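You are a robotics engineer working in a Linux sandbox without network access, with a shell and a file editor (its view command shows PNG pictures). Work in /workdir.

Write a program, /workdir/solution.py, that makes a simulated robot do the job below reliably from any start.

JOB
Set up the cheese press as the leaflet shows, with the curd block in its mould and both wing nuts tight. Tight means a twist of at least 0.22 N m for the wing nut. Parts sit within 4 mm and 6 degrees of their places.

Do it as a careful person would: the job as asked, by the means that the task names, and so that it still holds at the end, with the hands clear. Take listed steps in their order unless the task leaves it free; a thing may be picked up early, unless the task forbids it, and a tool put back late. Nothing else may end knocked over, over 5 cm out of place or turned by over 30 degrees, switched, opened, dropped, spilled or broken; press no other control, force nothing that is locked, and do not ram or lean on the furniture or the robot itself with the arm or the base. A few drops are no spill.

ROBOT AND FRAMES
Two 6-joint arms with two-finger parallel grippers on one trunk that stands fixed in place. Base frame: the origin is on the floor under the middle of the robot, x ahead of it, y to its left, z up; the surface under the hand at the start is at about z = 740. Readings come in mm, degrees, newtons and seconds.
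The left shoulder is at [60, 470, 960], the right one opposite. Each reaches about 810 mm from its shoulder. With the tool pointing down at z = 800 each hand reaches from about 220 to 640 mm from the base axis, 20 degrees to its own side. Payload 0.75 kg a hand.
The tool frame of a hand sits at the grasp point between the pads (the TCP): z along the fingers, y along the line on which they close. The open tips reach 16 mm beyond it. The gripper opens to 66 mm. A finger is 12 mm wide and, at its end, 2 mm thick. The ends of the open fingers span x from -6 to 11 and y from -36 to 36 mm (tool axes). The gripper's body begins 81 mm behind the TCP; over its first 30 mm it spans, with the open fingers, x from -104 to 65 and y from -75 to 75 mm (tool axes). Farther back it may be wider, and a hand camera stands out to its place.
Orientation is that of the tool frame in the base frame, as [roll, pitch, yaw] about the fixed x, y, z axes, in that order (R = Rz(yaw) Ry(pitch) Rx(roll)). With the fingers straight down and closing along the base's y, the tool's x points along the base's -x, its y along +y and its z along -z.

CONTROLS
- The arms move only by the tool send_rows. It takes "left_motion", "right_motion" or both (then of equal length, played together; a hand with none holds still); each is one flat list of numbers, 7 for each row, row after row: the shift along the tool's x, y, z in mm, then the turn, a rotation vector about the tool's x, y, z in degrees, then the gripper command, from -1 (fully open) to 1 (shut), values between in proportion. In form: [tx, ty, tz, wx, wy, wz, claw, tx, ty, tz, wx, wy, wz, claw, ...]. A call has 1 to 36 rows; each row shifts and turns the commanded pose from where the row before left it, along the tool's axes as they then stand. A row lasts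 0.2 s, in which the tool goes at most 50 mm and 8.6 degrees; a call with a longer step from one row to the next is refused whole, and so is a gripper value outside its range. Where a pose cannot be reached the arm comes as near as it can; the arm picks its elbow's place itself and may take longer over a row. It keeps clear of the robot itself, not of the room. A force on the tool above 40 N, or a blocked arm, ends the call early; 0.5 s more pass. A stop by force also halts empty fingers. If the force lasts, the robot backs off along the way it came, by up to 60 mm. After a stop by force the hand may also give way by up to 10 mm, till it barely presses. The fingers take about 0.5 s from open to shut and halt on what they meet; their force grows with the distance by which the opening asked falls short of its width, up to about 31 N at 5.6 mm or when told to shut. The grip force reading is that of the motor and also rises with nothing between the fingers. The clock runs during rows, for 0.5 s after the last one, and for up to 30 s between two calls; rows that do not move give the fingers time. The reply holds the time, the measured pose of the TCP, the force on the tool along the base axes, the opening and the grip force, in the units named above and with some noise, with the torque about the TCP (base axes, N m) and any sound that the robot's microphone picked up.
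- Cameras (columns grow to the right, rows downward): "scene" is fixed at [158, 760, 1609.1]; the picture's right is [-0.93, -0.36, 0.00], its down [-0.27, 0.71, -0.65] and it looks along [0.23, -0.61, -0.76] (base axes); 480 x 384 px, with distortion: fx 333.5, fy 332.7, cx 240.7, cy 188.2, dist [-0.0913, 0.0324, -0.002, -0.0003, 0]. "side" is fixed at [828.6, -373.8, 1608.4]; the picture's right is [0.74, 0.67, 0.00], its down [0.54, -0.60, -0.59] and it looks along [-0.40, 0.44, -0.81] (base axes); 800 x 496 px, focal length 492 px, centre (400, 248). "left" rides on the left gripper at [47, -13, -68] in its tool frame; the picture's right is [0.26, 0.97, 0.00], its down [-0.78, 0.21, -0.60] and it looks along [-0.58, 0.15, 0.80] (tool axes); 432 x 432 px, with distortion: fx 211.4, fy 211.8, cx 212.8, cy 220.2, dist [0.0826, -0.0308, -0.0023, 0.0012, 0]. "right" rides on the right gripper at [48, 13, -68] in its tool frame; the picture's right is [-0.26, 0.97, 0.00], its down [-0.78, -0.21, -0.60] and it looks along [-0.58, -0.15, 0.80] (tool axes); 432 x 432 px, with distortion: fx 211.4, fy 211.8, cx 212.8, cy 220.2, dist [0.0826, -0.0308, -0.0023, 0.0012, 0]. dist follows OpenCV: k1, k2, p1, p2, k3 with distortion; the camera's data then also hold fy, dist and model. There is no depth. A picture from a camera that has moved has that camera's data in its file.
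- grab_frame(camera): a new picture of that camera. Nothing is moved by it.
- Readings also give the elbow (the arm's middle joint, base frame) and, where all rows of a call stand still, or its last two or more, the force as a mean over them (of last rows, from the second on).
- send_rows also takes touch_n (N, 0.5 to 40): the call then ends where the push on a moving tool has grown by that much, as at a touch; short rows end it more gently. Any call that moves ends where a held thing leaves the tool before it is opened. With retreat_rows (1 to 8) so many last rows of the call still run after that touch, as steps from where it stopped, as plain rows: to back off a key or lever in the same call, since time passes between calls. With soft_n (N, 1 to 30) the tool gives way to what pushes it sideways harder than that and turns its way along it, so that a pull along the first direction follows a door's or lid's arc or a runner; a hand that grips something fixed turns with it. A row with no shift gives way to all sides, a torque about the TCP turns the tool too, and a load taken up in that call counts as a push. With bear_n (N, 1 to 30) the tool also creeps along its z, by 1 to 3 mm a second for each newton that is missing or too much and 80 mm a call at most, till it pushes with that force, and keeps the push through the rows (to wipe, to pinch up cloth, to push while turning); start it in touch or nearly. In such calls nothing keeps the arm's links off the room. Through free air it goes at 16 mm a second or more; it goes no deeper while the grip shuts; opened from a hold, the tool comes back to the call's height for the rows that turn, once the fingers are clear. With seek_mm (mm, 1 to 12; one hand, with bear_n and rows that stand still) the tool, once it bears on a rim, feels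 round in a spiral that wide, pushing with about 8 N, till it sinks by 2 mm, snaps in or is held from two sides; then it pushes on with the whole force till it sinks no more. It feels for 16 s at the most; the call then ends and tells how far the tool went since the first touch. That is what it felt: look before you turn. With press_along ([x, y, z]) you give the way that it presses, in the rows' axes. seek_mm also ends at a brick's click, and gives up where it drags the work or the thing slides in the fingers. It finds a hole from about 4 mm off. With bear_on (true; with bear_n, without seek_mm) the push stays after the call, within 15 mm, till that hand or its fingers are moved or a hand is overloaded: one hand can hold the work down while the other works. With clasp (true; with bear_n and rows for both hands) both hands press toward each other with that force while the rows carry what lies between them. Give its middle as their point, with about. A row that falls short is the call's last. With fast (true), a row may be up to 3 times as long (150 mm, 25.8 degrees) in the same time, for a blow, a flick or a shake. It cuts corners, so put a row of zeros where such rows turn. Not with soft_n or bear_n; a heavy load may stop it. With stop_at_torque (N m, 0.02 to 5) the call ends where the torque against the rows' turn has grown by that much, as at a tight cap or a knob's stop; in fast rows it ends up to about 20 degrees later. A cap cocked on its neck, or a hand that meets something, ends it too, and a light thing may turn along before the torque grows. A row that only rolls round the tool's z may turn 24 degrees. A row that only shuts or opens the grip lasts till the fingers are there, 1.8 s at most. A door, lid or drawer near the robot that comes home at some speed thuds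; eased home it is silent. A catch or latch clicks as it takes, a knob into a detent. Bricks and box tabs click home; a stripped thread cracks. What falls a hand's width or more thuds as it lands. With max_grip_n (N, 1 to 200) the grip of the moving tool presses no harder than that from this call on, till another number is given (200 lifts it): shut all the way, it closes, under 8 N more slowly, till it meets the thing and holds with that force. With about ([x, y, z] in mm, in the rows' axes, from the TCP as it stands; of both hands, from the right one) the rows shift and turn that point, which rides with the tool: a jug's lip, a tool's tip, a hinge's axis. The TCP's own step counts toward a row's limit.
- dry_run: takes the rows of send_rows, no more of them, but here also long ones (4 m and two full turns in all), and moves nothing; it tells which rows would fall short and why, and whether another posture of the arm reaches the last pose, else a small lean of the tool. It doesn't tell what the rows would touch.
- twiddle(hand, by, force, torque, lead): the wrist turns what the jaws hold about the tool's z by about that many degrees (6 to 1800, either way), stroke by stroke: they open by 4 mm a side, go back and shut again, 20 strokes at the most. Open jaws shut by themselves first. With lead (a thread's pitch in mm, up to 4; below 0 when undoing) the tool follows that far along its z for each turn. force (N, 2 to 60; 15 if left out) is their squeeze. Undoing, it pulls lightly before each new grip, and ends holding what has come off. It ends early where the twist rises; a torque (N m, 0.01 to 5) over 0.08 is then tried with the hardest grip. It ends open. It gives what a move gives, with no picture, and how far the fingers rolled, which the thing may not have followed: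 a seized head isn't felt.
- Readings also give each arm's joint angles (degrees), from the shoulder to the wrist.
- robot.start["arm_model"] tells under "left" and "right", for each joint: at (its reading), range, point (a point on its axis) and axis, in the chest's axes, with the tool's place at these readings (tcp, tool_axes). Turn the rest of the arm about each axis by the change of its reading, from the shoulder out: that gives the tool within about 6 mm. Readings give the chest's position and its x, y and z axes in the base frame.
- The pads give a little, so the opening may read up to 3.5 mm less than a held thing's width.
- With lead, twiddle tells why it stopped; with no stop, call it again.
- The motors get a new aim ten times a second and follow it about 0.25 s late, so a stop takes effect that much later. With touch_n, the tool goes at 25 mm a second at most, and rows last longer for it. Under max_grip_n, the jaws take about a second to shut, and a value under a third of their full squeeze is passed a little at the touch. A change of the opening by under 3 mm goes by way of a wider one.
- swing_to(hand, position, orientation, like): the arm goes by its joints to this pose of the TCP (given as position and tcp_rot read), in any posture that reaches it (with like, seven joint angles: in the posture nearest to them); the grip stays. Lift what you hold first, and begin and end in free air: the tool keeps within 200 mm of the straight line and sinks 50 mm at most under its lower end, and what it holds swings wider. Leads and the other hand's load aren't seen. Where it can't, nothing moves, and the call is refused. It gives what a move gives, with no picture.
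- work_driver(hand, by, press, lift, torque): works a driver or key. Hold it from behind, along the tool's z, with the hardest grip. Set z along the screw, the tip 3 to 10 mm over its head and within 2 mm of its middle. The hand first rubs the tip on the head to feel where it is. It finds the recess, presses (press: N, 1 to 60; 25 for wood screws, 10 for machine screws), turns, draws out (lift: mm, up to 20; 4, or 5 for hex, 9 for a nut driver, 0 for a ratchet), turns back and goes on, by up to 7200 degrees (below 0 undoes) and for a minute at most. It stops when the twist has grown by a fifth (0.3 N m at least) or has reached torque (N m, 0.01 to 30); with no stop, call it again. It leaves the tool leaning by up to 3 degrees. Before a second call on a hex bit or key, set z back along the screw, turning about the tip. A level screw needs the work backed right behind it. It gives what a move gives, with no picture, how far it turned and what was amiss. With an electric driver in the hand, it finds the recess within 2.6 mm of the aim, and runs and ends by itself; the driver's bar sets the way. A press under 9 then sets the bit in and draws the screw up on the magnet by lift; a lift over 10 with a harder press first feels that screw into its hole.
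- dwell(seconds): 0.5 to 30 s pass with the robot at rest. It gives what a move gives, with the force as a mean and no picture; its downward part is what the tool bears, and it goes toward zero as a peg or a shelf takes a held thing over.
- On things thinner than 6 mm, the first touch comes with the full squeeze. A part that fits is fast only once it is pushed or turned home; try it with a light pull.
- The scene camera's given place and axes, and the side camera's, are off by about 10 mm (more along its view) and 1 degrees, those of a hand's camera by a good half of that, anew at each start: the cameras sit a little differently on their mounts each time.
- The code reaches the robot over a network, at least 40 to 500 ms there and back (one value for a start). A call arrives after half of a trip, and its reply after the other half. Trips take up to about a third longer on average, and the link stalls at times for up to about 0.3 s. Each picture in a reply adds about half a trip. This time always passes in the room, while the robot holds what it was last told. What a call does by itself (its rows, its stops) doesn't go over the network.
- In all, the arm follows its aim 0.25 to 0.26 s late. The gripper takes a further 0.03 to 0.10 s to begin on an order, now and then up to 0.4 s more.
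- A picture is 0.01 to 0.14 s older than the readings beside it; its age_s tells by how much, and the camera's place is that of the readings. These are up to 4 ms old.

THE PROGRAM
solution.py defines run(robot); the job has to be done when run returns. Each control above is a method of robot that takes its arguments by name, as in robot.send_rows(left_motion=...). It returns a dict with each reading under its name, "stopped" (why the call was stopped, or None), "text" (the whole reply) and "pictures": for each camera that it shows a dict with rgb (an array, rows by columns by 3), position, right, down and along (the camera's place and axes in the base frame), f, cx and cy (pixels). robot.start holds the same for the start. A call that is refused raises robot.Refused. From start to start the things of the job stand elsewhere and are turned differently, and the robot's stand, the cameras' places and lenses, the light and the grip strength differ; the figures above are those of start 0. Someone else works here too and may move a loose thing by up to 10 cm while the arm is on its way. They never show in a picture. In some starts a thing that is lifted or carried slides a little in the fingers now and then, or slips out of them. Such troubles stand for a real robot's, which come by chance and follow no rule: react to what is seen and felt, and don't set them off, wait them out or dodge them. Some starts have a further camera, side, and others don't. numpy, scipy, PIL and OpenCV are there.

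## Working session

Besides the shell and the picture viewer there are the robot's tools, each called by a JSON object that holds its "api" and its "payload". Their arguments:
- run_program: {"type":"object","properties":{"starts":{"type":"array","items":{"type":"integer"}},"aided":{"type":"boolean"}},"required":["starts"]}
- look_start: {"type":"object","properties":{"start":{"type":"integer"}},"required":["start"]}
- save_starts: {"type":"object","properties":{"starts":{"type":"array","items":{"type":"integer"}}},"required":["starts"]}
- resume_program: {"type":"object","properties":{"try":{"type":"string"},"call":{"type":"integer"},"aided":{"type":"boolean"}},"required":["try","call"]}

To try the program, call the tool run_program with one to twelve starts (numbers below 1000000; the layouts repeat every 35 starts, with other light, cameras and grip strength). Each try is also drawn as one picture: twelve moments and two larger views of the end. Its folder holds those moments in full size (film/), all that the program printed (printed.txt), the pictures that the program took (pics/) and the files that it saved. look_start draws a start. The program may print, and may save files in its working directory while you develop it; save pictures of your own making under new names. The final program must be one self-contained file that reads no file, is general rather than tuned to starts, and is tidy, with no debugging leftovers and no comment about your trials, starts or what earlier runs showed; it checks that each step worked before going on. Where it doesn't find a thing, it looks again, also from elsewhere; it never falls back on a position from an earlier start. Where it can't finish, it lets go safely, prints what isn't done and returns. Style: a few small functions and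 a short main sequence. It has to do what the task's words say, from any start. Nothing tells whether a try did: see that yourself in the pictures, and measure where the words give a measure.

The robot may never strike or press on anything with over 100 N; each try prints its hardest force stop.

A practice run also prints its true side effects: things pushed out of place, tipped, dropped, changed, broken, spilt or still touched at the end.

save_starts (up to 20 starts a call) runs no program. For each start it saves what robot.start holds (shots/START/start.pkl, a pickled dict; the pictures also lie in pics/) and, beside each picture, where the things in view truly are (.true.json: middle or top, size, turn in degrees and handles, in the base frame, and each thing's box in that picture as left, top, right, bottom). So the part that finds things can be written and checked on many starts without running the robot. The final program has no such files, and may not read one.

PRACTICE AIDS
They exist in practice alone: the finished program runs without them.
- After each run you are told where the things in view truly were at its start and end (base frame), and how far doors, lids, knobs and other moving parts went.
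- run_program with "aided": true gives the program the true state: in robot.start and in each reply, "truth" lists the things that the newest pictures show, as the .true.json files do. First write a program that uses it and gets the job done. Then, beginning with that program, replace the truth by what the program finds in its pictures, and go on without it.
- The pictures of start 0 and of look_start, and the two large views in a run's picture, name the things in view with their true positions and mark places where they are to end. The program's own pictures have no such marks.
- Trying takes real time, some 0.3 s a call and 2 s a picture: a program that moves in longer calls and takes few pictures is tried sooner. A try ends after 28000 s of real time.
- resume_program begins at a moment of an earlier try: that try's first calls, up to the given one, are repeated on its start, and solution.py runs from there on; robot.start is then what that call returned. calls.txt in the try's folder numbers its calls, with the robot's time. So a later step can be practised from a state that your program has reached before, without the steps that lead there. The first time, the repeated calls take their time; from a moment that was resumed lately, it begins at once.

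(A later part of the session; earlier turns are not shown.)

```bash
cd /workdir; cat src/d_arm.py src/e_scene.py src/e_hunt.py
```

```text
# ---------------------------------------------------------------- the arms

OPEN, CRUISE = 66.0, 990.0
SAG, FRICTION = np.array([(0, -0.85, -0.55, 0, 0, 0), (0.15, 0.68, 0.4, 0.12, 0.15, 0.16)])
LOWEST, HIGHEST = np.array([[-120, -150, 9, -150, 11, -172], [120, -8, 150, 150, 122, 172]])


class Mishap(Exception):
    """Something went otherwise than planned. The step is tried again after a fresh look."""


class Stuck(Exception):
    """The job cannot go on."""


class Arm:
    """`joints` are as read and `offset` makes them true. The motors' `aim` leads them by `sag` and by friction."""

    def __init__(self, robot, side):
        self.robot, self.side, self.sign = robot, side, 1 if side == "left" else -1
        model = robot.start["arm_model"][side]
        chest = frame(robot.start["chest position"], np.transpose(robot.start["chest axes"]))
        points = apply(chest, [model["point"][1], model["point"][3], model["point"][5], model["tcp"]])
        self.shoulder, self.links = points[0], norm(np.diff(points, axis=0), axis=1)
        self.offset, self.way, self.sag = np.zeros(6), np.zeros(6), np.array(SAG)
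        self.opening, self.least_width, self.aligned = OPEN, -math.inf, False
        self.read(robot.start)
        self.aim = self.goal = self.joints
        picture = robot.start["pictures"][side]
        self.nominal = inv(self.pose) @ camera_pose(picture)
        self.mount = find_mount(picture, self.nominal, self.width)

    def forward(self, q):
        upper, fore, last = self.links
        return (shift(*self.shoulder) @ turn("z", q[0]) @ turn("y", q[1]) @ shift(upper) @ turn("y", q[2]) @ shift(fore)
                @ turn("x", q[3]) @ turn("y", q[4]) @ turn("x", q[5]) @ shift(last) @ turn("y", 90))

    def inverse(self, pose):
        upper, fore, last = self.links
        x, y, z = pose[:3, 3] - last * pose[:3, 2] - self.shoulder
        span = math.hypot(x, y, z)
        bend = math.acos(min((span ** 2 - upper ** 2 - fore ** 2) / (2 * upper * fore), 1))
        pitch = -math.asin(z / span) - math.atan2(fore * math.sin(bend), upper + fore * math.cos(bend))
        arm = np.degrees([math.atan2(y, x), pitch, bend])
        m = (turn("z", arm[0]) @ turn("y", arm[1] + arm[2])).T @ pose @ turn("y", -90)
        return np.r_[arm, np.degrees([math.atan2(m[1, 0], -m[2, 0]), math.acos(m[0, 0]), math.atan2(m[0, 1], m[0, 2])])]

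    def true_pose(self, joints):
        return self.forward(joints + self.offset)

    @property
    def pose(self):
        return self.true_pose(self.joints)

    @property
    def lag(self):
        return norm((self.true_pose(self.goal) - self.pose)[:3, 3])

    def solve(self, pose):
        return self.inverse(pose) - self.offset

    def slack(self, pose):
        """Degrees between the joints at this pose and the nearest limit. A nearly straight elbow is unsteady and counts less."""
        joints = self.solve(pose)
        return min(((joints - LOWEST) / (1, 1, 2, 1, 1, 1)).min(), (HIGHEST - joints).min())

    def bearing(self, spot):
        return heading(spot[:2] - self.shoulder[:2])

    def read(self, reply):
        self.stopped = bool(reply["stopped"]) or "out of reach" in reply["text"]
        self.width, self.posture = reply[self.side + "_grip_width"], reply[self.side + "_joint angles"]
        self.force, self.torque = reply[self.side + "_wrist_force"], reply[self.side + "_wrist_torque"]
        axes = Rotation.from_euler("xyz", reply[self.side + "_tcp_rot"], degrees=True).as_matrix()
        self.joints = self.inverse(frame(reply[self.side + "_position"], axes))

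    def steps(self, aim, count):
        poses = [self.forward(q) for q in np.linspace(self.aim, aim, count + 1)]
        return np.array([untwist(inv(a) @ b) for a, b in zip(poses, poses[1:])])

    def send(self, aims, pace=7.8, **options):
        """Plays the joint aims as rows. False if the robot stopped early."""
        rows = []
        for aim in aims:
            steps = self.steps(aim, 6)
            count = math.ceil(6 * max(norm(steps[:, :3], axis=1).max() / 44, norm(steps[:, 3:], axis=1).max() / pace, 0.01))
            rows += [[*step, 1 - 2 * self.opening / OPEN] for step in self.steps(aim, count).round(6).tolist()]
            self.aim = aim
        for i in range(0, len(rows), 36):
            self.read(self.robot.send_rows(**{self.side + "_motion": sum(rows[i:i + 36], [])}, **options))
            if self.stopped:
                self.aim, self.goal, self.way, self.aligned = self.joints, self.joints, np.zeros(6), False
            if self.width < self.least_width:
                self.least_width = -math.inf
                raise Mishap("the part has left the fingers")
            if self.stopped:
                return False
        return True

    def steer(self, goals, free=True, **options):
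        """Goes through joint goals, leading each joint against its friction. In free air it learns the sag."""
        aims = []
        for goal in goals:
            self.way = np.where(abs(goal - self.goal) > 0.02, np.sign(goal - self.goal), self.way)
            self.goal = goal
            aims.append(goal + self.sag + FRICTION * self.way)
        arrived = self.send(aims, **options)
        if free:
            self.sag = np.clip(self.sag + 0.4 * np.clip(self.goal - self.joints, -1, 1), -2.5, 2.5)
            if not arrived or self.lag > 18:
                self.aim, self.goal, self.aligned = self.joints + self.sag * arrived, self.joints, False
                raise Mishap("the arm was held up")
        return arrived

    def trace(self, poses, start):
        """Joint goals along the poses. A rolling joint stops at its end instead of going round the other way."""
        return np.clip(np.unwrap([start, *map(self.solve, poses)], period=360, axis=0), -173, 173)

    def follow(self, poses, free=True, **options):
        return self.steer(self.trace(poses, self.joints)[1:], free, **options)

    def move(self, pose, pace=40.0, free=True, **options):
        return self.follow(line(self.pose, pose, pace), free, **options)

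    def settle(self, pose, tolerance=0.5):
        """Comes down to the pose, then trims the waist and the wrist until the tool is plumb with it."""
        if self.pose[2, 3] > pose[2, 3] + 14:
            self.move(shift(z=10) @ pose, 10)
        self.sink(pose)
        self.trim(pose, tolerance)

    def trim(self, pose, tolerance):
        sag = self.sag.copy()
        for _ in range(7):
            error = (pose - self.pose)[:2, 3]
            if norm(error) < tolerance:
                return
            if self.pose[2, 3] < pose[2, 3] - 1:  # each small move shakes the arm down as long as it is led that way
                self.way[1:3] = 0
            slopes = [(self.true_pose(self.joints + step) - self.pose)[:2, 3] for step in np.eye(6)[[0, 4]]]
            self.sag[[0, 4]] += np.clip(np.linalg.solve(np.transpose(slopes), error), -0.3, 0.3)
            self.steer([self.goal], free=False)
        if norm(error) > 2:
            self.sag = sag

    def hover(self, pose):
        """Gets the tool plumb with the pose and not much lower."""
        for _ in range(3):
            if self.pose[2, 3] < pose[2, 3] - 3:
                self.move(shift(z=1) @ pose, 2)
            self.sink(pose)
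            self.trim(pose, 0.7)
            if self.pose[2, 3] > pose[2, 3] - 3:
                return

    def roll(self, angle, **options):
        """Turns the last joint alone, and returns the angle that it made."""
        before, step = self.joints[5], np.eye(6)[5] * angle
        self.goal = self.goal + step
        self.send([self.aim + step], **options)
        return self.joints[5] - before

    def ease(self):
        """Stops pressing on whatever the tool has met."""
        if self.lag > 2.5:
            self.move(shift(z=0.3) @ self.pose, free=False)

    def sink(self, pose):
        """Goes straight down to the pose or until something bears the tool. Returns the height that is left."""
        height = self.pose[2, 3] - pose[2, 3]
        while 1 < (left := self.pose[2, 3] - pose[2, 3]) < height + 7:
            steps = height - np.linspace(0, min(0.7 * left + 0.3, 6), 4)[1:]
            height = steps[-1]
            if not self.follow([shift(z=z) @ pose for z in steps], free=False):
                break
        return self.pose[2, 3] - pose[2, 3]

    def wriggle(self, pose):
        """Sinks to the pose. Where the tool catches, it circles under light pressure. True if it gets there."""
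        for radius in (2.5, 4, 5.5, 3, 4.5):
            if (height := self.sink(pose)) < 5:
                return True
            self.follow([shift(*apply(turn("z", 40 * i), (radius * min(i / 4, 1, 5 - i / 4), 0, height - 4)) + pose[:3, 3])
                         @ turn("z", radius / 7 * math.sin(i * 0.47)) @ frame((0, 0, 0), pose[:3, :3]) for i in range(1, 21)], free=False)
        return self.sink(pose) < 5

    def tug(self):
        """Pulls gently upward. True if what the fingers hold stays fast."""
        level = self.pose
        for pull in range(2, 17, 2):
            self.move(shift(z=pull) @ level, free=False)
            rise = self.pose[2, 3] - level[2, 3]
            if rise > 6 or self.force[2] < -7 and rise < pull - 2:
                break
        fast = rise < 6 or self.force[2] < -9
        if fast:
            self.move(shift(z=-1) @ level, free=False)
        return fast

    def lift(self, height, pace=20.0):
        self.move(self.above(self.pose, self.pose[2, 3] + height), pace)

    def above(self, pose, height=CRUISE):
        """The pose raised to a height, and drawn in as far as the reach asks for."""
        pose = shift(z=max(height - pose[2, 3], 0)) @ pose
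        inward = shift(*apply(turn("z", self.bearing(pose[:2, 3])), (-4, 0, 0)))
        for _ in range(60):
            joints = self.solve(pose)
            if joints[2] > LOWEST[2] + 6 and (joints < HIGHEST - 1)[[1, 4]].all():
                break
            pose = inward @ pose
        return pose

    def align(self):
        """Rows count from the robot's own command, which is unknown at first and after a stop. A swing sets it outright."""
        self.move(self.above(self.pose), free=False)
        pose = self.forward(self.aim)
        with suppress(self.robot.Refused):
            self.read(self.robot.swing_to(hand=self.side, position=pose[:3, 3].tolist(), like=self.posture,
                                          orientation=Rotation.from_matrix(pose[:3, :3]).as_euler("xyz", degrees=True).tolist()))
            self.aligned = True

    def travel(self, pose):
        """Up, across at cruising height, and down."""
        if not self.aligned:
            self.align()
        up = self.trace(line(self.pose, self.above(self.pose)), self.joints)
        down = self.trace(line(pose, self.above(pose)), self.solve(pose))
        self.steer([*up[1:], *down[::-1]])

    def park(self):
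        self.travel(flat(260, 480 * self.sign, 0, 1020) @ downward())

    def grip(self, opening, **options):
        self.opening = opening
        self.send([self.aim], **options)

    def look(self):
        picture = self.robot.grab_frame(camera=self.side)["pictures"][self.side]
        view = View(picture)
        view.pose = self.mount
        view.cover(Shape(fingers(self.width), step=50), np.eye(4))
        self.joints = self.inverse(camera_pose(picture) @ inv(self.nominal))
        view.arm, view.joints, view.pose = self, self.joints, self.pose @ self.mount
        return view

# ---------------------------------------------------------------- finding the parts

LEVEL, ROUGH, TILTED = (10, 10, 1.5, 0.7, 0.7, 6), (15, 15, 15, 4, 4, 6), (10, 10, 8, 10, 10, 6)
SCATTER = np.random.default_rng(0).normal(size=(48, 6)) * np.resize((1, 1, 0.4), (48, 1))


class Part:
    def __init__(self, kind, pose):
        self.kind, self.shape, self.pose = kind, SHAPES[kind], pose
        self.seat = self.hold = self.arm = None
        self.clarity, self.turned, self.bears = 0.0, 0.0, False
        self.sightings, self.failed, self.doubtful, self.missed = [], [], False, np.zeros(2)

    @property
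    def spot(self):
        return self.pose[:2, 3]

    @property
    def upset(self):
        return tilt(self.pose[:, 2]) > 25


def solids(parts, but=None):
    return [(part.shape, part.pose) for part in parts if part is not but]


def gap(shape, pose, others):
    """The least distance from a shape to the others; below zero where they overlap."""
    least = 99.0
    for other, place in others:
        if norm(pose[:3, 3] - place[:3, 3]) < shape.radius + other.radius + 50:
            relative = inv(place) @ pose
            least = min(least, other.distances(apply(relative, shape.probes)).min(),
                        shape.distances(apply(inv(relative), other.probes)).min())
    return least


def sight(view, kind, pose, spread, others, prior=None):
    """Fits a part in a view, and scores the fit by its edges and colour."""
    shape = SHAPES[kind]
    spans = (8, 6, 4, 3, 2, 2) if shape.radius > 40 else (4, 3, 2, 2)
    found = view.fit(shape, pose, spread, others, prior, spans)
    return found._replace(quality=found.quality * view.agreement(kind, found.pose, others))


def search(view, kind, pose, spread, others):
    """The best of several fits that start round about the pose."""
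    best = sight(view, kind, pose, spread, others)
    for step in SCATTER[:12 if kind == "base" else None] * np.minimum(spread, SHAPES[kind].radius / 5 * np.repeat((1, 9), 3)):
        if best.quality > 0.5 + 0.15 * (kind != "base"):
            break
        best = max(best, sight(view, kind, best.pose @ twist(step), spread, others, pose), key=lambda found: found.quality)
    return best


def find(views, kind, known, count=1, spread=LEVEL):
    """The `count` best supported parts of a kind that lie on the table, clear of the known ones."""
    others, seen = solids(known), []
    spread = np.maximum(spread, TILTED) if kind == "curd" else spread
    for view in views:
        taken = np.zeros(view.blind.shape, np.uint8)
        for part in known:
            taken |= cv2.dilate(view.silhouette(part.shape, part.pose), np.ones((3, 3)))
        in_front = [(part.shape, part.pose) for part in known if part.kind in ("base", "mould", "curd")]
        for guess in view.guesses(kind, TABLE + 6 * (kind == "curd"), taken, count + 2):
            found = sight(view, kind, guess, spread, in_front)
            if found.quality > 0.27 and found.share > 0.2 and (taken & view.mask(kind) == 0).any():
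                seen.append((view, found))
    parts = []
    while seen and len(parts) < count:
        weights = np.array([(s.quality - 0.15) * s.share for _, s in seen])
        spots = np.array([s.pose[:2, 3] for _, s in seen])
        distances = norm(spots[:, None] - spots, axis=2)
        near = distances < 12 + 3 * spread[2] * (kind != "curd") + SHAPES[kind].radius / 15
        best = (near @ weights + weights).argmax()
        part = Part(kind, seen[best][1].pose)
        closest = {seen[i][0]: seen[i][1] for i in np.argsort(weights) if near[best, i]}
        if gap(part.shape, part.pose, others + solids(parts)) > -10 and not behind_leaflet(part.pose, known):
            part.sightings = [(view, inv(view.pose) @ s.pose, s.information) for view, s in closest.items() if s.share > 0.4 or kind == "leaflet"]
            parts.append(part)
        seen = [s for s, distance in zip(seen, distances[best]) if distance > 15]
    return parts


def behind_leaflet(pose, known):
    places = [apply(inv(other.pose), pose[:3, 3]) for other in known if other.kind == "leaflet"]
    return any(abs(x) < 230 and y > -96 for x, y, _ in places)


def calibrate(arms, parts):
    """Finds the joint offsets with which all sightings of each part agree and the parts lie flat on the table."""
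    size = 6 * (len(arms) + len(parts))
    for tolerance in (60, 20, 8, 4, 3, 3):
        matrix, pull = np.zeros((size, size)), np.zeros(size)
        matrix[:12, :12], pull[:12] = np.eye(12) / 9, -np.concatenate([arm.offset for arm in arms]) / 9
        for i, part in enumerate(parts):
            own = np.arange(6) + 6 * (len(arms) + i)
            level = flat(*part.spot, heading(part.pose[:, 0]))
            stiffness = np.array((99, 99, 10, 15, 15, 99) if part.kind in ("curd", "leaflet") else (99, 99, 0.4, 0.2, 0.2, 99)) ** -2.0
            matrix[own, own] += stiffness
            pull[own] -= stiffness * untwist(inv(level) @ part.pose)
            for view, local, information in part.sightings:
                arm = view.arm
                poses = [arm.true_pose(view.joints + nudge) @ arm.mount @ local for nudge in np.eye(7, 6, -1) * 0.01]
                half_turn = turn("z", 0 if poses[0][:3, 0] @ part.pose[:3, 0] > 0 else 180)
                errors = np.array([untwist(inv(pose) @ part.pose @ half_turn) for pose in poses])
                slopes = np.zeros((6, size))
                slopes[:, np.arange(6) + 6 * arms.index(arm)] = (errors[1:] - errors[0]).T * 100
                slopes[:, own] = np.kron(np.eye(2), half_turn[:3, :3])
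                weight = inv(2 * inv(information + 1e-4 * np.eye(6)) + np.diag(np.repeat((0.7, 0.25), 3) ** 2))
                weight /= 1 + errors[0] @ weight @ errors[0] / tolerance ** 2
                matrix += slopes.T @ weight @ slopes
                pull -= slopes.T @ weight @ errors[0]
        steps = np.linalg.solve(matrix, pull).reshape(-1, 6)
        for arm, step in zip(arms, steps):
            arm.offset += step
        for part, step in zip(parts, steps[len(arms):]):
            part.pose = part.pose @ twist(step)


# ---------------------------------------------------------------- finding a part that may lie anyhow

PLATFORM = Shape([box(60, 1300, 0, 92, 145)], step=40), shift(z=TABLE)
RODLESS = Shape([solid for solid in SHAPES["base"].solids if solid[:, 2].max() < ROD_TOP], step=9)


def clues(view, kind, others):
    """Per pixel: the doubled direction of edges that no known part accounts for, and whether the colour is the part's."""
    dx, dy = [cv2.Sobel(view.features, cv2.CV_32F, *order, scale=1 / 8) for order in ((1, 0), (0, 1))]
    colour = view.mask(kind)
    fresh = cv2.dilate(colour, np.ones((5, 5))) & (cv2.dilate(view.blind, np.ones((5, 5))) == 0)
    for shape, pose in others:
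        for pixel in view.outline(shape, pose, [other for other in others if other[1] is not pose])[1].round().astype(int):
            cv2.circle(fresh, pixel.tolist(), 2, 0, -1)
        if shape in (SHAPES["leaflet"], PLATFORM[0]):
            fresh[cv2.dilate(view.silhouette(shape, pose), np.ones((7, 7))) > 0] = 0
    weight = fresh / ((dx ** 2 + dy ** 2).sum(2) + 0.05 ** 2)
    return np.dstack([(dx ** 2 - dy ** 2).sum(2) * weight, 2 * (dx * dy).sum(2) * weight, (colour - 0.5) * (1 - view.blind) / 4]).astype(np.float32)


def rate(shape, poses, maps):
    """How well the shape's outline follows the clues of all views, for each of many poses."""
    index = np.linspace(0, len(shape.points) - 1, 70).astype(int)
    points, tangents, left, right = [values[index] @ poses[:, :3, :3].transpose(0, 2, 1)
                                     for values in (shape.points, shape.tangents, shape.left, shape.right)]
    points, total = points + poses[:, None, :3, 3], 0
    for view, clue in maps.items():
        facing = sum(((view.pose[:3, 3] - points) * side).sum(2) > 0 for side in (left, right))
        pixels = view.project(points)
        u, v = (view.project(points + tangents) - pixels).transpose(2, 0, 1)
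        cos, sin, _ = sample(clue, pixels).transpose(2, 0, 1)
        edge = ((v * v - u * u) * cos - 2 * u * v * sin) / (u * u + v * v + 1e-9)
        colour = sample(clue, view.project(points - 1.5 * (left + right)))[..., 2]
        weights = np.array((0, 1, 0.4))[facing] * np.hypot(u, v)
        total += (weights * (edge + colour)).sum(1) / (weights.sum(1) + 1e-9)
    return total / len(maps)


def overlaps(shape, poses, others):
    """How deep the shape reaches into the others, for each of many poses."""
    probes, depths = shape.probes[np.linspace(0, len(shape.probes) - 1, 30).astype(int)], np.zeros(len(poses))
    for other, place in others:
        near = other.distances(apply(inv(place), poses[:, :3, 3])) < shape.radius
        local = inv(place) @ poses[near]
        points = probes @ local[:, :3, :3].transpose(0, 2, 1) + local[:, None, :3, 3]
        depths[near] = np.maximum(depths[near], -other.distances(points.reshape(-1, 3)).reshape(-1, 30).min(1))
    return depths


def bottoms(shape, poses):
    """How far above the table the shape ends."""
    return (poses[..., 2, :3] @ shape.corners.T).min(-1) + poses[..., 2, 3] - TABLE


def nudged(shape, poses, steps):
    """The poses, shifted and turned about the shape's middle by steps in the base's axes."""
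    poses, middles = poses.copy(), poses[:, :3] @ (*shape.middle, 1)
    poses[:, :3, :3] = Rotation.from_rotvec(steps[:, 3:], degrees=True).as_matrix() @ poses[:, :3, :3]
    poses[:, :3, 3] = middles + steps[:, :3] - poses[:, :3, :3] @ shape.middle
    return poses


def rested(shape, pose):
    """The pose tipped onto its lowest face, and set on the table if that is near."""
    down = min(shape.faces @ pose[:3, :3].T, key=lambda normal: normal[2])
    pose = nudged(shape, pose[None], np.r_[0, 0, 0, np.cross(down, (0, 0, -1)) * tilt(-down) / (norm(down[:2]) + 1e-9)][None])[0]
    return shift(z=-bottoms(shape, pose) * (bottoms(shape, pose) < 10)) @ pose


def draw_lots(weights, count):
    return np.random.choice(weights.size, count, p=weights.ravel() / weights.sum(dtype=float))


def strew(shape, maps, others, raised):
    """Poses on one of the shape's faces, thickest where the views agree on clues: on the table, or raised near other things."""
    heat = {view: cv2.GaussianBlur(norm(clue[..., :2], axis=2), (0, 0), 2 + shape.radius / 8) * (clue[..., 2] > 0) + 1e-9 for view, clue in maps.items()}
    attitudes = np.array([turn("y", -tilt(-down)) @ turn("z", -heading(-down)) @ shift(*-shape.middle) for down in shape.faces])
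    count = 18000 // len(maps) * len(maps)
    poses = nudged(shape, attitudes[draw_lots(shape.areas, count)], np.random.random((count, 1)) * (0, 0, 0, 0, 0, 360))
    z = raised * np.random.choice((30, 70, 170), count) * np.random.random(count) - bottoms(shape, poses)
    spots = np.vstack([view.ground(np.c_[np.unravel_index(draw_lots(heat[view], len(heights)), heat[view].shape)[::-1]], heights)
                       for view, heights in zip(maps, z.reshape(len(maps), -1, 1))])
    poses[:, :3, 3] += np.c_[spots[:, :2], z]
    room = np.min([other.distances(apply(inv(place), spots)) for other, place in others], axis=0)
    possible = (spots[:, 0] > 150) & (spots[:, 0] < 860) & (abs(spots[:, 1]) < 650) & (room < shape.radius / 2 + 10 if raised else room > 3)
    votes = sum(np.sqrt(sample(heat[view], view.project(spots[None]))[0]) for view in maps) ** 3
    return poses[np.unique(draw_lots(votes * (possible + 1e-9), 8000))]


def jumble(shape, seats):
    """Poses of a part that has fallen on or into its seat."""
    poses = np.repeat(seats, 4000 // len(seats), axis=0)
    steps = np.random.normal(size=(len(poses), 6)) * (5, 10, 0, 50, 10, 6) * np.random.random((len(poses), 1)) ** 0.5
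    steps[:, 2] = np.random.uniform(-3, 42, len(poses))
    return nudged(shape, poses, (steps.reshape(-1, 2, 3) @ seats[0][:3, :3].T).reshape(-1, 6))


def softened(maps, mm):
    sigmas = [mm * view.focal[0] / max(view.pose[2, 3] - TABLE - 20, 100) for view in maps]
    return {view: cv2.GaussianBlur(clue, (0, 0), sigma) * np.float32((sigma, sigma, 1)) for (view, clue), sigma in zip(maps.items(), sigmas)}


def is_like(shape, pose, other):
    return shape.distances(apply(inv(other) @ pose, shape.corners)).max() < 4


def distinct(shape, poses):
    kept = []
    for pose in poses:
        if not any(is_like(shape, pose, other) for other in kept):
            kept.append(pose)
    return kept


def climb(shape, poses, maps, others, free):
    """Lets the best poses wander towards ever sharper clues, along the table or freely, and returns a few distinct ones."""
    for count, rounds, grain in ((800, 0, 1), (120, 0, 1), (60, 10, 1), (30, 15, 0.7), (20, 20, 0.5), (20, 20, 0.3)):
        mm = max(grain * (2.5 + shape.radius / 20), 1.5)
        trials, scores, soft = poses, np.full(len(poses), -np.inf), softened(maps, mm)
        sizes = mm * np.repeat((0.6, 40 / shape.corners[:, 1:].max()), 3) * (1, 1, free, free, free, 1)
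        for _ in range(rounds + 1):
            rated = rate(shape, trials, soft) - 0.03 * np.maximum(overlaps(shape, trials, others if count < 800 else []) - 2, 0)
            poses[rated > scores], scores = trials[rated > scores], np.maximum(rated, scores)
            trials = nudged(shape, poses, np.random.normal(size=(len(poses), 6)) * sizes)
            trials[:, 2, 3] -= np.minimum(bottoms(shape, trials), 0)
        poses = poses[np.argsort(-scores)[:count]]
    return distinct(shape, poses)[:3]


def examine(views, kind, pose, others, lying):
    """Fits a pose to all views in turn, and scores it by edges and colour."""
    shape = SHAPES[kind]
    for spans, view in product(((4, 3), (3, 2), (2,)), views):
        pose = view.fit(shape, rested(shape, pose) if lying else pose, (2, 2, 2, 3, 3, 3), others, spans=spans).pose
    pose = rested(shape, pose) if lying else pose
    seen = {view: view.fit(shape, pose, np.full(6, 0.7), others, spans=(3, 2)) for view in views}
    score = sum(found.quality * found.share * max(view.agreement(kind, found.pose, others), 0) ** 0.5 for view, found in seen.items())
    return score / (sum(found.share for found in seen.values()) + 0.6), pose


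def hunt(views, part, known, seats, hints):
    """Scores and poses for a part in any attitude, the best first. They count for less where it would not stay, and for more at the first hint."""
    shape, others, found = part.shape, solids(known) + [PLATFORM], []
    firm = [(RODLESS if other is SHAPES["base"] else other, pose) for other, pose in others]
    alike = solids(other for other in known if other.kind in ("leaflet", part.kind))
    maps = {view: clues(view, part.kind, others) for view in views}
    free = [*hints, *climb(shape, strew(shape, maps, others, True), maps, firm, True), *climb(shape, jumble(shape, seats), maps, firm, True)]
    level = [*seats, *climb(shape, strew(shape, maps, others, False), maps, firm, False), *(rested(shape, pose) for pose in free)]
    for lying, poses in ((True, level), (False, free)):
        for score, pose in (examine(views, part.kind, pose, others, lying) for pose in distinct(shape, poses)):
            hovering = 0 if lying and bottoms(shape, pose) < 1 else min(gap(shape, pose, others), 12)
            flaws = np.array((-gap(shape, pose, firm), -bottoms(shape, pose), hovering, 18 - gap(shape, pose, alike)))
            score += 0.3 * rate(shape, pose[None], softened(maps, 2))[0] - 0.06 * (not lying) - 0.03 * np.maximum(flaws - 3, 0).sum()
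            found.append((score + 0.06 * is_like(shape, pose, hints[0]) - behind_leaflet(pose, known), pose))
    return sorted(found, key=lambda pair: -pair[0])
```

```bash
cd /workdir; cat src/f_plan.py; cat dev/x_common.py; cat dev/dv.py dev/vm.py
```

```text
# ---------------------------------------------------------------- planning

STATION = flat(337, -47, 128)
BACK, PUSH = shift(z=-50), 75
STACK, ONE_WAY_UP = ("grid", "mould", "curd", "block", "bar"), ("block", "nut")
Fit = namedtuple("Fit", "width height offset seat entry drop", defaults=[0])
FITS = {"grid": Fit(58, 11, 28, 35, 57, 10), "mould": Fit(58, 36, 28, 47, 57), "curd": Fit(46, 36, 20, 47, 97, 26),
        "block": Fit(22, 29, 14, 87, 97), "bar": Fit(36, 11, 0, 127, ROD_TOP),
        "sleeve": Fit(21, 12, 0, 145, ROD_TOP), "nut": Fit(18, 11, 0, 165, ROD_TOP, 3)}
# Further grips, for parts that lie awkwardly: the cost, the width, where the pads are, and their turn about x and about z.
AWKWARD = {"grid": [(5, 59, (0, 0, 6), 12, 0), (7, 59, (0, 2, 1.5), 24, 0)],
           "mould": [(5, 3.3, (0, 27.35, 42), 0, 0), (5, 3.4, (50.35, 0, 42), 0, 90), (5, 3.4, (50.35, 0, 42), 0, -90)],
           "curd": [(7, 60, (0, -1, 21.5), 40, 0), (3, 40, (0, -20, 20), 90, 0)],
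           "block": [(5, 48, (0, 0, 9), 0, 0), (3, 12.6, (0, -21, 6.3), 90, 0)],
           "bar": [(x * x / 500, 36.1, (x, 0, 11), 0, 0) for x in (30, -30, 55, -55, 80, -80)] + [(3, 18, (0, -15, 9), 90, 0)],
           "sleeve": [],
           "nut": [(4, 18, (0, 0, 11), 0, 25), (7, 4, (-18, 0, 17), 0, 0), (5.5, 46, (0, 0, 17), 0, 90), (5.5, 45, (0, 0, 17), 0, 72),
                   (7, 46.1, (0, 5, 15), 0, 90), (7, 46.1, (0, -5, 15), 0, 90)]}
Carry = namedtuple("Carry", "cost arm source approach hold width opening goal", defaults=[None] * 7)
Tow = namedtuple("Tow", "cost arm tools track")


def symmetries(kind):
    return [turn("z", yaw) for yaw in range(0, 360, 30 if kind == "sleeve" else 180)]


@lru_cache(None)
def holds(kind):
    """Ways to hold a part, the plainest first: the cost, the width, and in the part's frame the tool before and after it shuts.

    Meeting a part askew lends the arm more reach; the pads straighten a tall part, or a nut's wing."""
    fit, ways = FITS[kind], []
    plain = shift(z=fit.height)
    grips = [(0, fit.width, plain, plain), (3, fit.width + 0.1, *[shift(z=3) @ plain] * 2)]
    grips += [(5, fit.width, plain @ turn("x", angle), plain) for angle in (10, -10) if fit.height > 20]
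    for (cost, width, (x, y, z), roll, yaw), side in product(AWKWARD[kind], (1, -1) if kind != "bar" else (1,)):
        place = shift(x, y * side, z) @ turn("x", roll * side) @ turn("z", yaw * side)
        grips += [(cost, width, place @ turn("z", angle), place) for angle in ((0, 30 * side) if width == 4 else (0,))]
    steepest = 160 if kind in ONE_WAY_UP else 100
    for (cost, width, before, after), lean in product(grips, (*range(-steepest, steepest + 1, 10), 15, 45, -45, 75, -75)):
        for offset in {*np.linspace(-fit.offset, fit.offset, 9 if width == fit.width else 5)}:
            tool = shift(offset) @ downward(lean) @ shift(-3, 0, -8)
            price = cost + (lean / 35) ** 2 + (offset / 25) ** 2 + 8 * (kind == "nut" and landing_tilt(kind, after @ tool) > 45)
            ways.append((price, width, before @ tool, after @ tool))
    return sorted(ways, key=lambda way: way[0])


def equivalents(part):
    """The poses in which a part fills the same space."""
    flips = [np.eye(4)] + [shift(z=part.shape.corners[:, 2].max()) @ turn("x", 180)] * (part.kind not in ONE_WAY_UP)
    return [part.pose @ flip @ yaw for flip in flips for yaw in symmetries(part.kind)]


def landing_tilt(kind, hold):
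    """A part held from its side is left on its edge, so that it falls upright. A nut that would fall back is laid on its hub."""
    angle = max(tilt(-hold[:, 2]) - 50 + 5 * np.sign(hold[2, 0].round(1)), 0.45 * abs(90 - tilt(hold[:, 1])))
    return max(angle, 88) if kind == "nut" and angle > 27 else angle


def landing(kind, hold):
    """The tool over the spot where it lets go."""
    pose = righting(hold, landing_tilt(kind, hold))
    tool = shift(z=-apply(pose, SHAPES[kind].corners)[:, 2].min()) @ pose @ hold
    return shift(z=max(-tip_height(tool), 0)) @ tool


def tip_height(tool, opening=0):
    return apply(tool, np.vstack(fingers(opening)))[:, 2].min()


def strain(arm, tools, opening, others):
    """The cost of having the hand at these poses: it grows near joint limits and obstacles, and is infinite beyond them."""
    slack, room = min(map(arm.slack, tools)), math.inf
    if slack < 1.5 or apply(tools[0], hand(opening).corners)[:, 2].min() < TABLE - 2:
        return math.inf
    for tool in tools:
        if (room := min(room, gap(hand(opening), tool, others + [PLATFORM]))) < 1:
            return math.inf
    return max(10 - slack, 0) ** 2 / 25 + max(12 - room, 0) ** 2 / 25 + 4 * max(3 - room, 0)


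def pickups(arms, part, others):
    """The ways in which a hand can take the part, roughly the best first. Grips that have failed on it come later."""
    ways = [(cost + (tilt(-(source @ hold)[:, 2]) / 35) ** 2 + 4 * part.failed.count(width), source, width, approach, hold)
            for (cost, width, approach, hold), source in product(holds(part.kind), equivalents(part)) if source[2] @ hold[:, 2] < -0.6]
    for (cost, source, width, approach, hold), arm in product(sorted(ways, key=lambda way: way[0]), arms):
        tool = source @ approach
        if arm.slack(tool) > 1.5 and gap(hand(width), tool, others) > -1:
            extra, opening = min((strain(arm, [tool, tool @ BACK], opening, others) + penalty, opening)
                                 for opening, penalty in {min(width + 12, OPEN): 1, min(width + 26, OPEN): 0}.items())
            if extra < math.inf and gap(hand(opening), tool, solids([part])) > 1:
                yield Carry(cost + extra + 2 * max(TABLE + 1 - tip_height(tool, opening), 0), arm, source, approach, hold, width, opening)


def seat_on(base, kind, side):
    """Where a part belongs: in the middle of the base, or on the rod to the robot's left (side 1) or right (-1)."""
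    return base @ shift((kind in ("sleeve", "nut")) * side * ROD * np.sign(base[1, 0]), 0, FITS[kind].seat)


def seating(arm, kind, hold, seat, others):
    """The cost of setting a part on its seat in this hold, and the way round in which it is least."""
    fit, options = FITS[kind], [(math.inf, None)]
    if tilt(-hold[:, 2]) < (2 if kind == "nut" else 52):
        for goal in [seat @ yaw for yaw in symmetries("sleeve" if kind == "nut" else kind)]:
            tools = [shift(z=z) @ goal @ hold for z in (max(fit.drop, 5), fit.entry - fit.seat + 40)]
            cost = abs(arm.solve(tools[0])[5] + 130 * (kind == "nut")) / 150
            if cost < min(option[0] for option in options):
                options.append((cost + strain(arm, tools, loosened(kind), others), goal))
    return min(options, key=lambda option: option[0])


def plan_seating(arms, part, seat, others):
    """The best way to carry a part straight to its seat, or None."""
    best = Carry(math.inf)
    for pickup in pickups(arms, part, others):
        if pickup.cost > best.cost + 2 or part.upset:
            break
        cost, goal = seating(pickup.arm, part.kind, pickup.hold, seat, others)
        if pickup.cost + cost < best.cost and pickup.width == FITS[part.kind].width:
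            best = pickup._replace(cost=pickup.cost + cost, goal=goal)
    return best if best.arm else None


def plan_taker(arms, part, base, side):
    """The arm that had best seat a part, and its hold."""
    seat, ways = seat_on(base, part.kind, side), []
    for arm, (cost, *_, hold) in product(arms, holds(part.kind)):
        cost += norm(arm.shoulder[:2] - part.spot) / 25
        if cost < min((way.cost for way in ways), default=math.inf):
            ways.append(Carry(cost + seating(arm, part.kind, hold, seat, [(SHAPES["base"], base)])[0], arm, hold=hold))
    return min(ways, key=lambda way: way.cost)


def loosened(kind):
    return min(FITS[kind].width + 10, OPEN)


def plan_shift(arms, part, taker, others, taboo):
    """The best way to take a part to a free place that suits its taker, or None."""
    ways = sorted(islice(pickups(arms, part, others), 16), key=lambda way: way.cost)[:8]
    return plan_landing(ways, part, taker, others, taboo) if ways else None


def plan_landing(ways, part, taker, others, taboo):
    goals, shoulder = [], taker.arm.shoulder[:2]
    landings = [(way, landing(part.kind, way.hold)) for way in ways]
    for x, y, yaw in product(range(240, 601, 30), range(-520, 581, 30), (0, 45, -45, 90)):
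        goal = flat(x, y, heading((x, y) - shoulder) + yaw)
        price = max(abs(norm((x, y) - shoulder) - 400) - 80, 0) / 25 + norm((x, y) - part.spot) / 150 + abs(yaw) / 90
        goals.append((price + 8 * np.random.random() * part.upset, goal))
    best = Carry(math.inf)
    for price, goal in sorted(goals, key=lambda pair: pair[0]):
        if price + ways[0].cost > best.cost:
            break
        places = [goal @ yaw for yaw in symmetries(part.kind)]
        options = [(way, place, place @ tool) for way, tool in landings for place in places if way.arm.slack(place @ tool) > 5]
        if not options or (room := gap(part.shape, goal, others + taboo + [PLATFORM])) < 20:
            continue
        price += max(50 - room, 0) / 10 + min(strain(taker.arm, [max((place @ taker.hold for place in places), key=taker.arm.slack)], 50, others), 15)
        for way, place, tool in options:
            cost = price + way.cost + abs(way.arm.solve(tool)[5]) / 200
            if cost < best.cost:
                cost += strain(way.arm, [tool, shift(z=50) @ tool], min(way.width + 12, OPEN), others)
                best = min(best, way._replace(cost=cost, goal=place), key=lambda way: way.cost)
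    return best if best.arm else None


def plan_push(arms, part, others):
    """The arm, and the poses between which its shut fingertips slide a part to a handier place, from behind it or else from on top."""
    points, pushes = apply(part.pose, part.shape.points), []
    for arm, swing in product(arms, range(0, 360, 30)):
        back = turn("z", arm.bearing(part.spot) + swing)
        slid = [shift(*-k * PUSH * back[:3, 0]) @ part.pose for k in (0.3, 1)]
        price = abs(norm(slid[1][:2, 3] - arm.shoulder[:2]) - 400) / 20 + np.random.random() * len(part.failed)
        price += sum(min(max(15 - gap(part.shape, pose, others + [PLATFORM]), 0), 40) for pose in slid) / 6
        x, y, z = apply(inv(back), points).T
        for aside, beyond, lean in product((0, 0.2, -0.2, 0.4, -0.4), (22, 10, -8), range(-20, 51, 10)):
            line_y = (y.min() + y.max()) / 2 + aside * np.ptp(y)
            spot = apply(back, (x[abs(y - line_y) < 4].max() + beyond, line_y, max(z.min(), TABLE) + 3))
            start, end = [flat(*(spot - k * PUSH * back[:3, 0])[:2], arm.bearing(spot), spot[2])
                          @ downward(lean - 12 * k * (lean > 20)) @ shift(-9, 0, -15) for k in (0, 1)]
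            if beyond > 0 or part.kind != "mould":
                pushes.append((price + 6 * abs(aside) + abs(lean) / 15 + 3 * (beyond < 0) - beyond / 15, arm, start, end))
    best = math.inf, None, None, None
    for cost, arm, start, end in sorted(pushes, key=lambda push: push[0]):
        if cost < best[0]:
            cost += strain(arm, [start, shift(z=60) @ start, end], 0, others)
            best = min(best, (cost, arm, start, end), key=lambda push: push[0])
    return best[1:]


def rods(pose):
    return apply(pose, [(ROD, 0, 0), (-ROD, 0, 0)])[:, :2]


def plan_tow(arms, front, rear, goal, swing):
    """Pulls the rod at `front` to the goal, straight or swinging round the other rod, which trails behind."""
    a, b = complex(*front - rear), complex(*goal - rear)
    spots = [rear + (z.real, z.imag) for z in (a * (b / a) ** k if swing else a + (b - a) * k for k in np.linspace(0, 1, 13))]
    track = []
    for spot in spots:
        rear = spot + (rear - spot) * 2 * ROD / norm(rear - spot)
        track.append(flat(*(spot + rear) / 2, heading(spot - rear)))
    for lean, arm in product((25, 30, 35, 40, 45), arms):
        tools = [flat(*spot, arm.bearing(spot), TABLE + 110) @ downward(lean) @ shift(-3) for spot in spots]
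        if min(min(arm.slack(tool), arm.slack(shift(z=85) @ tool)) for tool in tools) > 8:
            return Tow(lean / 10 + norm(goal - front) / 100, arm, tools, track)
    return Tow(50, None, None, track)


def plan_tows(arms, base, others):
    """The one or two pulls that bring the base to the station with the least in their way."""
    plans = []
    for (front, rear), (near, far) in product(permutations(rods(base.pose)), permutations(rods(STATION))):
        tows = [plan_tow(arms, front, rear, near, norm(rear - far) < 30)]
        held, trailed = rods(tows[0].track[-1])
        if norm(trailed - far) > 12:
            tows.append(plan_tow(arms, trailed, held, far, True))
        track = [(base.shape, pose) for tow in tows for pose in tow.track[2::2]]
        blocking = [part for part in others if gap(part.shape, part.pose, track) < 18]
        cost = sum(tow.cost for tow in tows) + sum(3 if part.kind in FITS else 30 for part in blocking)
        cost += 30 * (min(apply(pose, base.shape.corners)[:, 0].min() for _, pose in track) < 185)
        if tows[0].arm and norm(front - near) > 8:
            plans.append((cost, tows[0], track, [part for part in blocking if part.kind in FITS]))
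    if not plans:
        raise Stuck("the base is out of reach")
    return min(plans, key=lambda plan: plan[0])[1:]

# ---- dev helpers
import sys,pickle,os,time,functools,traceback
np.set_printoptions(suppress=True,linewidth=200,precision=1)
CALL_CAP=1300
def desc(T): return '(%.0f,%.0f,%.0f|%.0f t%.0f)'%(*T[:3,3],heading(T[:,0]),np.degrees(np.arccos(min(1,abs(T[2,2])))))
def vec(v): return '['+' '.join('%.1f'%x for x in v)+']'
_log=open('trace.txt','w',buffering=1); _d=[0]; _calls=[0]; _pics=[]
def log(*a): print('%4d'%_calls[0],' '*_d[0],*a,file=_log)
def fmt(x):
    if isinstance(x,Part): return x.kind+desc(x.pose)
    if isinstance(x,Arm): return x.side[0].upper()
    if isinstance(x,Carry): return f'{x.arm.side[0].upper()}{np.degrees(np.arccos(min(1,-x.hold[2,2]))):.0f} c{x.cost:.1f} ->'+desc(x.goal)
    if isinstance(x,Tow): return f'{x.arm.side[0].upper()} c{x.cost:.1f} ->'+desc(x.track[-1])
    if isinstance(x,np.ndarray): return desc(x) if x.shape==(4,4) else vec(x)
    if isinstance(x,(View,list,tuple,dict,Bench,np.random.Generator)): return ''
    return getattr(x,'__name__',None) or str(x)
def traced(cls,name,quiet=False):
    f=getattr(cls,name)
    @functools.wraps(f)
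    def g(self,*a,**k):
        if name=='persist': save(self,'state_%d.pkl'%_calls[0])
        log(name,*[fmt(x) for x in a if not quiet]); _d[0]+=1
        try: r=f(self,*a,**k)
        except Exception as e:
            if not hasattr(e,'seen'): e.seen=1; log('!!',type(e).__name__,str(e)[:150],'' if isinstance(e,(Mishap,Stuck)) else traceback.format_exc())
            raise
        finally: _d[0]-=1
        if r is False: log(name,'FAILED')
        if name=='relocate': log(' at',fmt(a[0]),vec(apply(a[0].pose,a[0].shape.middle)),{(tuple(t['centre']),t['yaw'],t['tilt']) for v in _pics[-3:] for k,t in v.truth if k==a[0].kind})
        if name=='survey': log(*[fmt(p) for p in self.parts],*[vec(a.offset) for a in self.arms])
        return r
    setattr(cls,name,g)
_hunt=hunt
def hunt(views,part,known,*a):
    F=_hunt(views,part,known,*a)
    with open('hunts.seq','ab') as f: pickle.dump(dict(kind=part.kind,views=[v.n for v in views],known=[(o.kind,o.pose,o.seat is not None) for o in known],args=a,found=F[:3]),f)
    log('hunt',[v.n for v in views],*['%.2f'%s+desc(p) for s,p in F[:3]])
    for v in views: v.items=[(part.kind,F[0][1])]
    return F
for n in ('persist','survey','relocate','pick','tow','push','withdraw','stand_up'):
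    if hasattr(Bench,n): traced(Bench,n)
for n in ('put_down','insert','start_thread','straddle','tighten'): traced(Bench,n,True)
def _wrap(cls,name,after):
    f=getattr(cls,name)
    def g(self,*a,**k):
        r=f(self,*a,**k); after(self,r,*a,**k); return r
    setattr(cls,name,g)
def _read(self,r,reply):
    if reply is not self.robot.start: _calls[0]+=1
    if _calls[0]>CALL_CAP: log('CAP'); raise SystemExit
    self.reply=reply
    if 'sound' in reply and reply['sound'] or 'icrophone' in reply['text']: log('SOUND',reply.get('sound'),reply['text'][-200:])
    if self.stopped: log('STOP',self.side,(reply['stopped'] or [l for l in reply['text'].split('\n') if 'out of reach' in l][0])[:150])
_wrap(Arm,'read',_read)
_KIND={'press base':'base','drain grid':'grid','cheese mould':'mould','curd block':'curd','press block':'block','cross bar':'bar','spacer sleeve':'sleeve','wing nut':'nut','curd board':'board','leaflet':'leaflet'}
_MID=dict(base=87.5,grid=6,mould=25,curd=20,block=20,bar=9,sleeve=10,nut=12,board=6,leaflet=130)
class _Spy:
    def __init__(s,r): s.r=r; s.reply={}
    def grab_frame(s,**k): s.reply=s.r.grab_frame(**k); return s.reply
_look0=Arm.look
def _look(self):
    r=self.robot; self.robot=s=_Spy(r)
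    try: v=_look0(self)
    finally: self.robot=r
    _calls[0]+=1; v.n=_calls[0]; v.items=[]; v.truth=[(_KIND.get(t['name']),t) for t in s.reply.get('truth',[])]; _pics.append(v)
    while len(_pics)>7: _store(_pics.pop(0))
    return v
Arm.look=_look
def true_rel(view,kind,pose,base):
    T=[t for k,t in view.truth if k==kind]; B=[t for k,t in view.truth if k=='base']
    if not T or not B: return ''
    mid=apply(pose,(0,0,_MID[kind])); t=min(T,key=lambda t:norm(t['centre']-mid)); b=B[0]
    yaw=min((b['yaw']+d for d in(0,180)),key=lambda y:abs((y-heading(base[:,0])+180)%360-180))
    tr=apply(inv(flat(*b['centre'][:2],yaw)),t['centre']); be=apply(inv(base),mid)
    return 'true'+vec(tr-(0,0,_MID[kind]))+' y%d t%d'%((t['yaw']-yaw+90)%180-90,t['tilt'])+' err'+vec(be-tr)
def spy(name,label):
    f=getattr(Bench,name)
    def g(self,view,part,*a,**k):
        p=part.pose; q=[]; global sight; s0=sight
        def s1(*a,**k): r=s0(*a,**k); q.append((a[1],r)); return r
        sight=s1
        try: r=f(self,view,part,*a,**k)
        finally:
            sight=s0; b=max((s for k,s in q if k==part.kind),key=lambda s:s.quality)
            if name=='is_seated': p=self.base.pose@a[0]
            H=[h for h in self.parts if h.hold is not None]
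            x=true_rel(view,part.kind,b.pose,self.base.pose) if name=='is_seated' else true_rel(view,H[0].kind,H[0].pose,self.base.pose) if H and part.kind=='base' else ''
            log(label,part.kind,vec(untwist(inv(p)@b.pose)),'q%.2f sh%.2f'%(b.quality,b.share),x); view.items.append((part.kind,b.pose))
        if r is not None and not r: log('MISS',[(t['centre'],t['yaw'],t['tilt']) for k,t in view.truth if k==part.kind])
        return r
    setattr(Bench,name,g)
spy('refit','see'); spy('is_seated','CHECK'); spy('sight_nut','NUT')
_wrap(Bench,'sight_base',lambda self,r,view,part,seat: part.kind in STUDS and log('rod',r,true_rel(view,part.kind,part.pose,self.base.pose)))
_wrap(Arm,'hover',lambda self,r,pose: log('hovering',vec(self.pose[:3,3]-pose[:3,3])))
_let=Bench.let_go
def _letgo(self,arm,part):
    if part.kind=='curd': log('release',vec((inv(self.base.pose)@arm.pose@inv(part.hold))[:3,3]),'tips %.1f'%(tip_height(arm.pose)-TABLE))
    _let(self,arm,part)
Bench.let_go=_letgo
_inspect=Bench.inspect
def inspect(self,arm,part):
    h=part.hold; q=[]; f0=View.fit
    def f1(*a,**k): r=f0(*a,**k); q.append(r); return r
    View.fit=f1
    try: return _inspect(self,arm,part)
    finally:
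        View.fit=f0; log('held',vec(untwist(h@inv(part.hold))),'w',arm.width,'q%.2f'%max([s.quality for s in q if s.pose is part.pose]+[0]),true_rel(_pics[-1],part.kind,part.pose,self.base.pose)); _pics[-1].items.append((part.kind,part.pose))
Bench.inspect=inspect
def F(a): return vec(a.reply[a.side+'_wrist_force'])
def _trim(self,r,pose,tolerance):
    if tolerance<.55 or norm((self.pose-pose)[:2,3])>tolerance: log('trimmed',vec(self.pose[:3,3]-pose[:3,3]))
_wrap(Arm,'trim',_trim)
_wrap(Arm,'align',lambda self,r: log('aligned',self.aligned,vec(self.goal-self.joints),vec(self.sag)))
_wrap(Arm,'sink',lambda self,r,pose: log('sunk',vec(self.pose[:3,3]-pose[:3,3]),'F',F(self)))
def st(a): return 'j6 %.1f '%a.joints[5]+vec(a.pose[:3,3])+' F'+F(a)+' M%.2f lag %.1f w%.1f'%(a.torque[2],(a.aim-a.joints)[5],a.width)
_wrap(Bench,'advance',lambda self,r,nut,*b,**k: log('roll %.0f'%nut.turned,st(nut.arm)))
def _fol(self,r,poses,free=True,**k):
    f=sys._getframe(2).f_code.co_name; g=sys._getframe(3).f_code.co_name
    if f in('tighten','wriggle','start_thread') or g=='tug' and f=='move': log(' ',f[:5],st(self))
_wrap(Arm,'follow',_fol)
def _store(v):
    if hasattr(v,'rgb'):
        with open('views.seq','ab') as f: pickle.dump(dict(n=v.n,rgb=v.rgb,f=v.focal[0],fy=v.focal[1],cx=v.centre[0],cy=v.centre[1],dist=v.dist,pose=v.pose,blind=v.blind>.1,items=v.items,truth=v.truth,side=v.arm.side,joints=v.joints),f)
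def dump():
    while _pics: _store(_pics.pop(0))
def save(b,name):
    pickle.dump(([{k:v for k,v in vars(a).items() if k not in('robot','reply')} for a in b.arms],[{k:(b.arms.index(v) if k=='arm' and v else v) for k,v in vars(p).items() if k not in('shape','sightings')} for p in b.parts],b.arms.index(b.busy)),open(name,'wb'))
def restore(robot,name):
    A,P,i=pickle.load(open(name,'rb')); b=Bench.__new__(Bench); b.robot=robot; b.arms=[]; b.parts=[]
    for d in A: a=Arm.__new__(Arm); vars(a).update(d); a.robot=robot; a.read(robot.start); b.arms.append(a)
    for d in P:
        q=Part(d['kind'],d['pose']); vars(q).update(d); b.parts.append(q)
        if d.get('arm') is not None: q.arm=b.arms[d['arm']]
    b.busy=b.arms[i]; return b
_run=run
def run(robot):
    try: _run(robot)
    except SystemExit: print('call cap')
    finally: log('cpu %.0f'%time.process_time()); dump()
import pickle,glob,sys,time,json
import numpy as np
np.set_printoptions(suppress=True,linewidth=200,precision=2)
def load(*names,g=None):
    for n in names: exec(compile(open(f'/workdir/src/{n}.py').read(),n,'exec'),g)
load('a_geometry','b_shapes','c_view',g=globals())
def mosaic(ims,n,f='/workdir/view/a.png'):
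    ims=list(ims)
    while len(ims)%n: ims.append(ims[0]*0)
    cv2.imwrite(f,np.vstack([np.hstack(ims[i:i+n]) for i in range(0,len(ims),n)]))
def draw(v,items,size=432,zoom=False,label='',blind=True):
    P=[(v.outline(s,T)[1],c) for s,T,c in items]; c=np.array([215.5,215.5]); r=216
    if zoom and sum(len(p) for p,_ in P):
        uv=np.vstack([p for p,_ in P]); c=(uv.min(0)+uv.max(0))/2; r=np.ptp(uv,axis=0).max()/2+10
    s=size/2/r; M=np.array([[-s,0,size/2+s*c[0]],[0,-s,size/2+s*c[1]]])
    im=v.rgb[...,::-1].copy()
    if blind: im[...,2]=np.clip(im[...,2]+40*v.blind,0,255)
    im=cv2.warpAffine(im,M,(size,size),flags=cv2.INTER_CUBIC if s>=1 else cv2.INTER_AREA)
    for p,col in P:
        for u in p: cv2.circle(im,tuple(((M@np.r_[u,1])*8).round().astype(int).tolist()),5,col,-1,cv2.LINE_AA,3)
    cv2.putText(im,label,(3,size-6),0,.45,(0,0,255),1,cv2.LINE_AA)
    return im
def getviews(r):
    import os
    d=f'/workdir/runs/{r.split("_")[0]}_start{r.split("_")[1]}/'
    if os.path.exists(d+'views.pkl'): return {x['n']:x for x in pickle.load(open(d+'views.pkl','rb'))}
    V={}
    if os.path.exists(d+'views.seq'):
        with open(d+'views.seq','rb') as f:
            while f.peek(1): x=pickle.load(f); V[x['n']]=x
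    return V
def toolpose(r,h): return frame(r[h+'_position'],Rotation.from_euler('xyz',r[h+'_tcp_rot'],degrees=True).as_matrix())
def truth(s):
    T=[]
    for f in glob.glob(f'/workdir/shots/{s%35}/pics/*.true.json'):
        for t in json.load(open(f))['things']:
            if not any(u['name']==t['name'] and u['centre']==t['centre'] for u in T): T.append(t)
    K={'press base':'base','drain grid':'grid','cheese mould':'mould','curd block':'curd','press block':'block','cross bar':'bar','spacer sleeve':'sleeve','wing nut':'nut','curd board':'board','leaflet':'leaflet'}
    return [(K[t['name']],t) for t in T]
# vm.py run:n run:n ... [-z] [-m] : overlays (and masks) of traced pictures from several runs -> view/a.png
import sys; sys.path.insert(0,'dev')
from dv import *
ims=[]; opt=[a for a in sys.argv[1:] if a[0]=='-']; cache={}
for a in sys.argv[1:]:
    if a[0]=='-': continue
    r,n=a.split(':')
    if r not in cache: cache[r]=getviews(r)
    for k in n.split(','):
        d=cache[r][int(k)]; v=View(d); v.pose=d['pose']; v.blind=d['blind'].astype(np.float32)
        if '-m' in opt:
            m=v.mask(d['items'][0][0])>0; v.rgb=v.rgb.copy(); v.rgb[m]=(v.rgb[m]*.5+(0,0,127)).astype(np.uint8)
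        ims.append(draw(v,[(SHAPES[k],p,(0,255,0) if i==0 else (255,0,255)) for i,(k,p) in enumerate(d['items']) if '-n' not in opt],size=320 if '-s' in opt else 432,zoom='-z' in opt,label=a.split(':')[0]+':'+k,blind=False))
mosaic(ims,min(len(ims),4 if len(ims)!=6 else 3))
```

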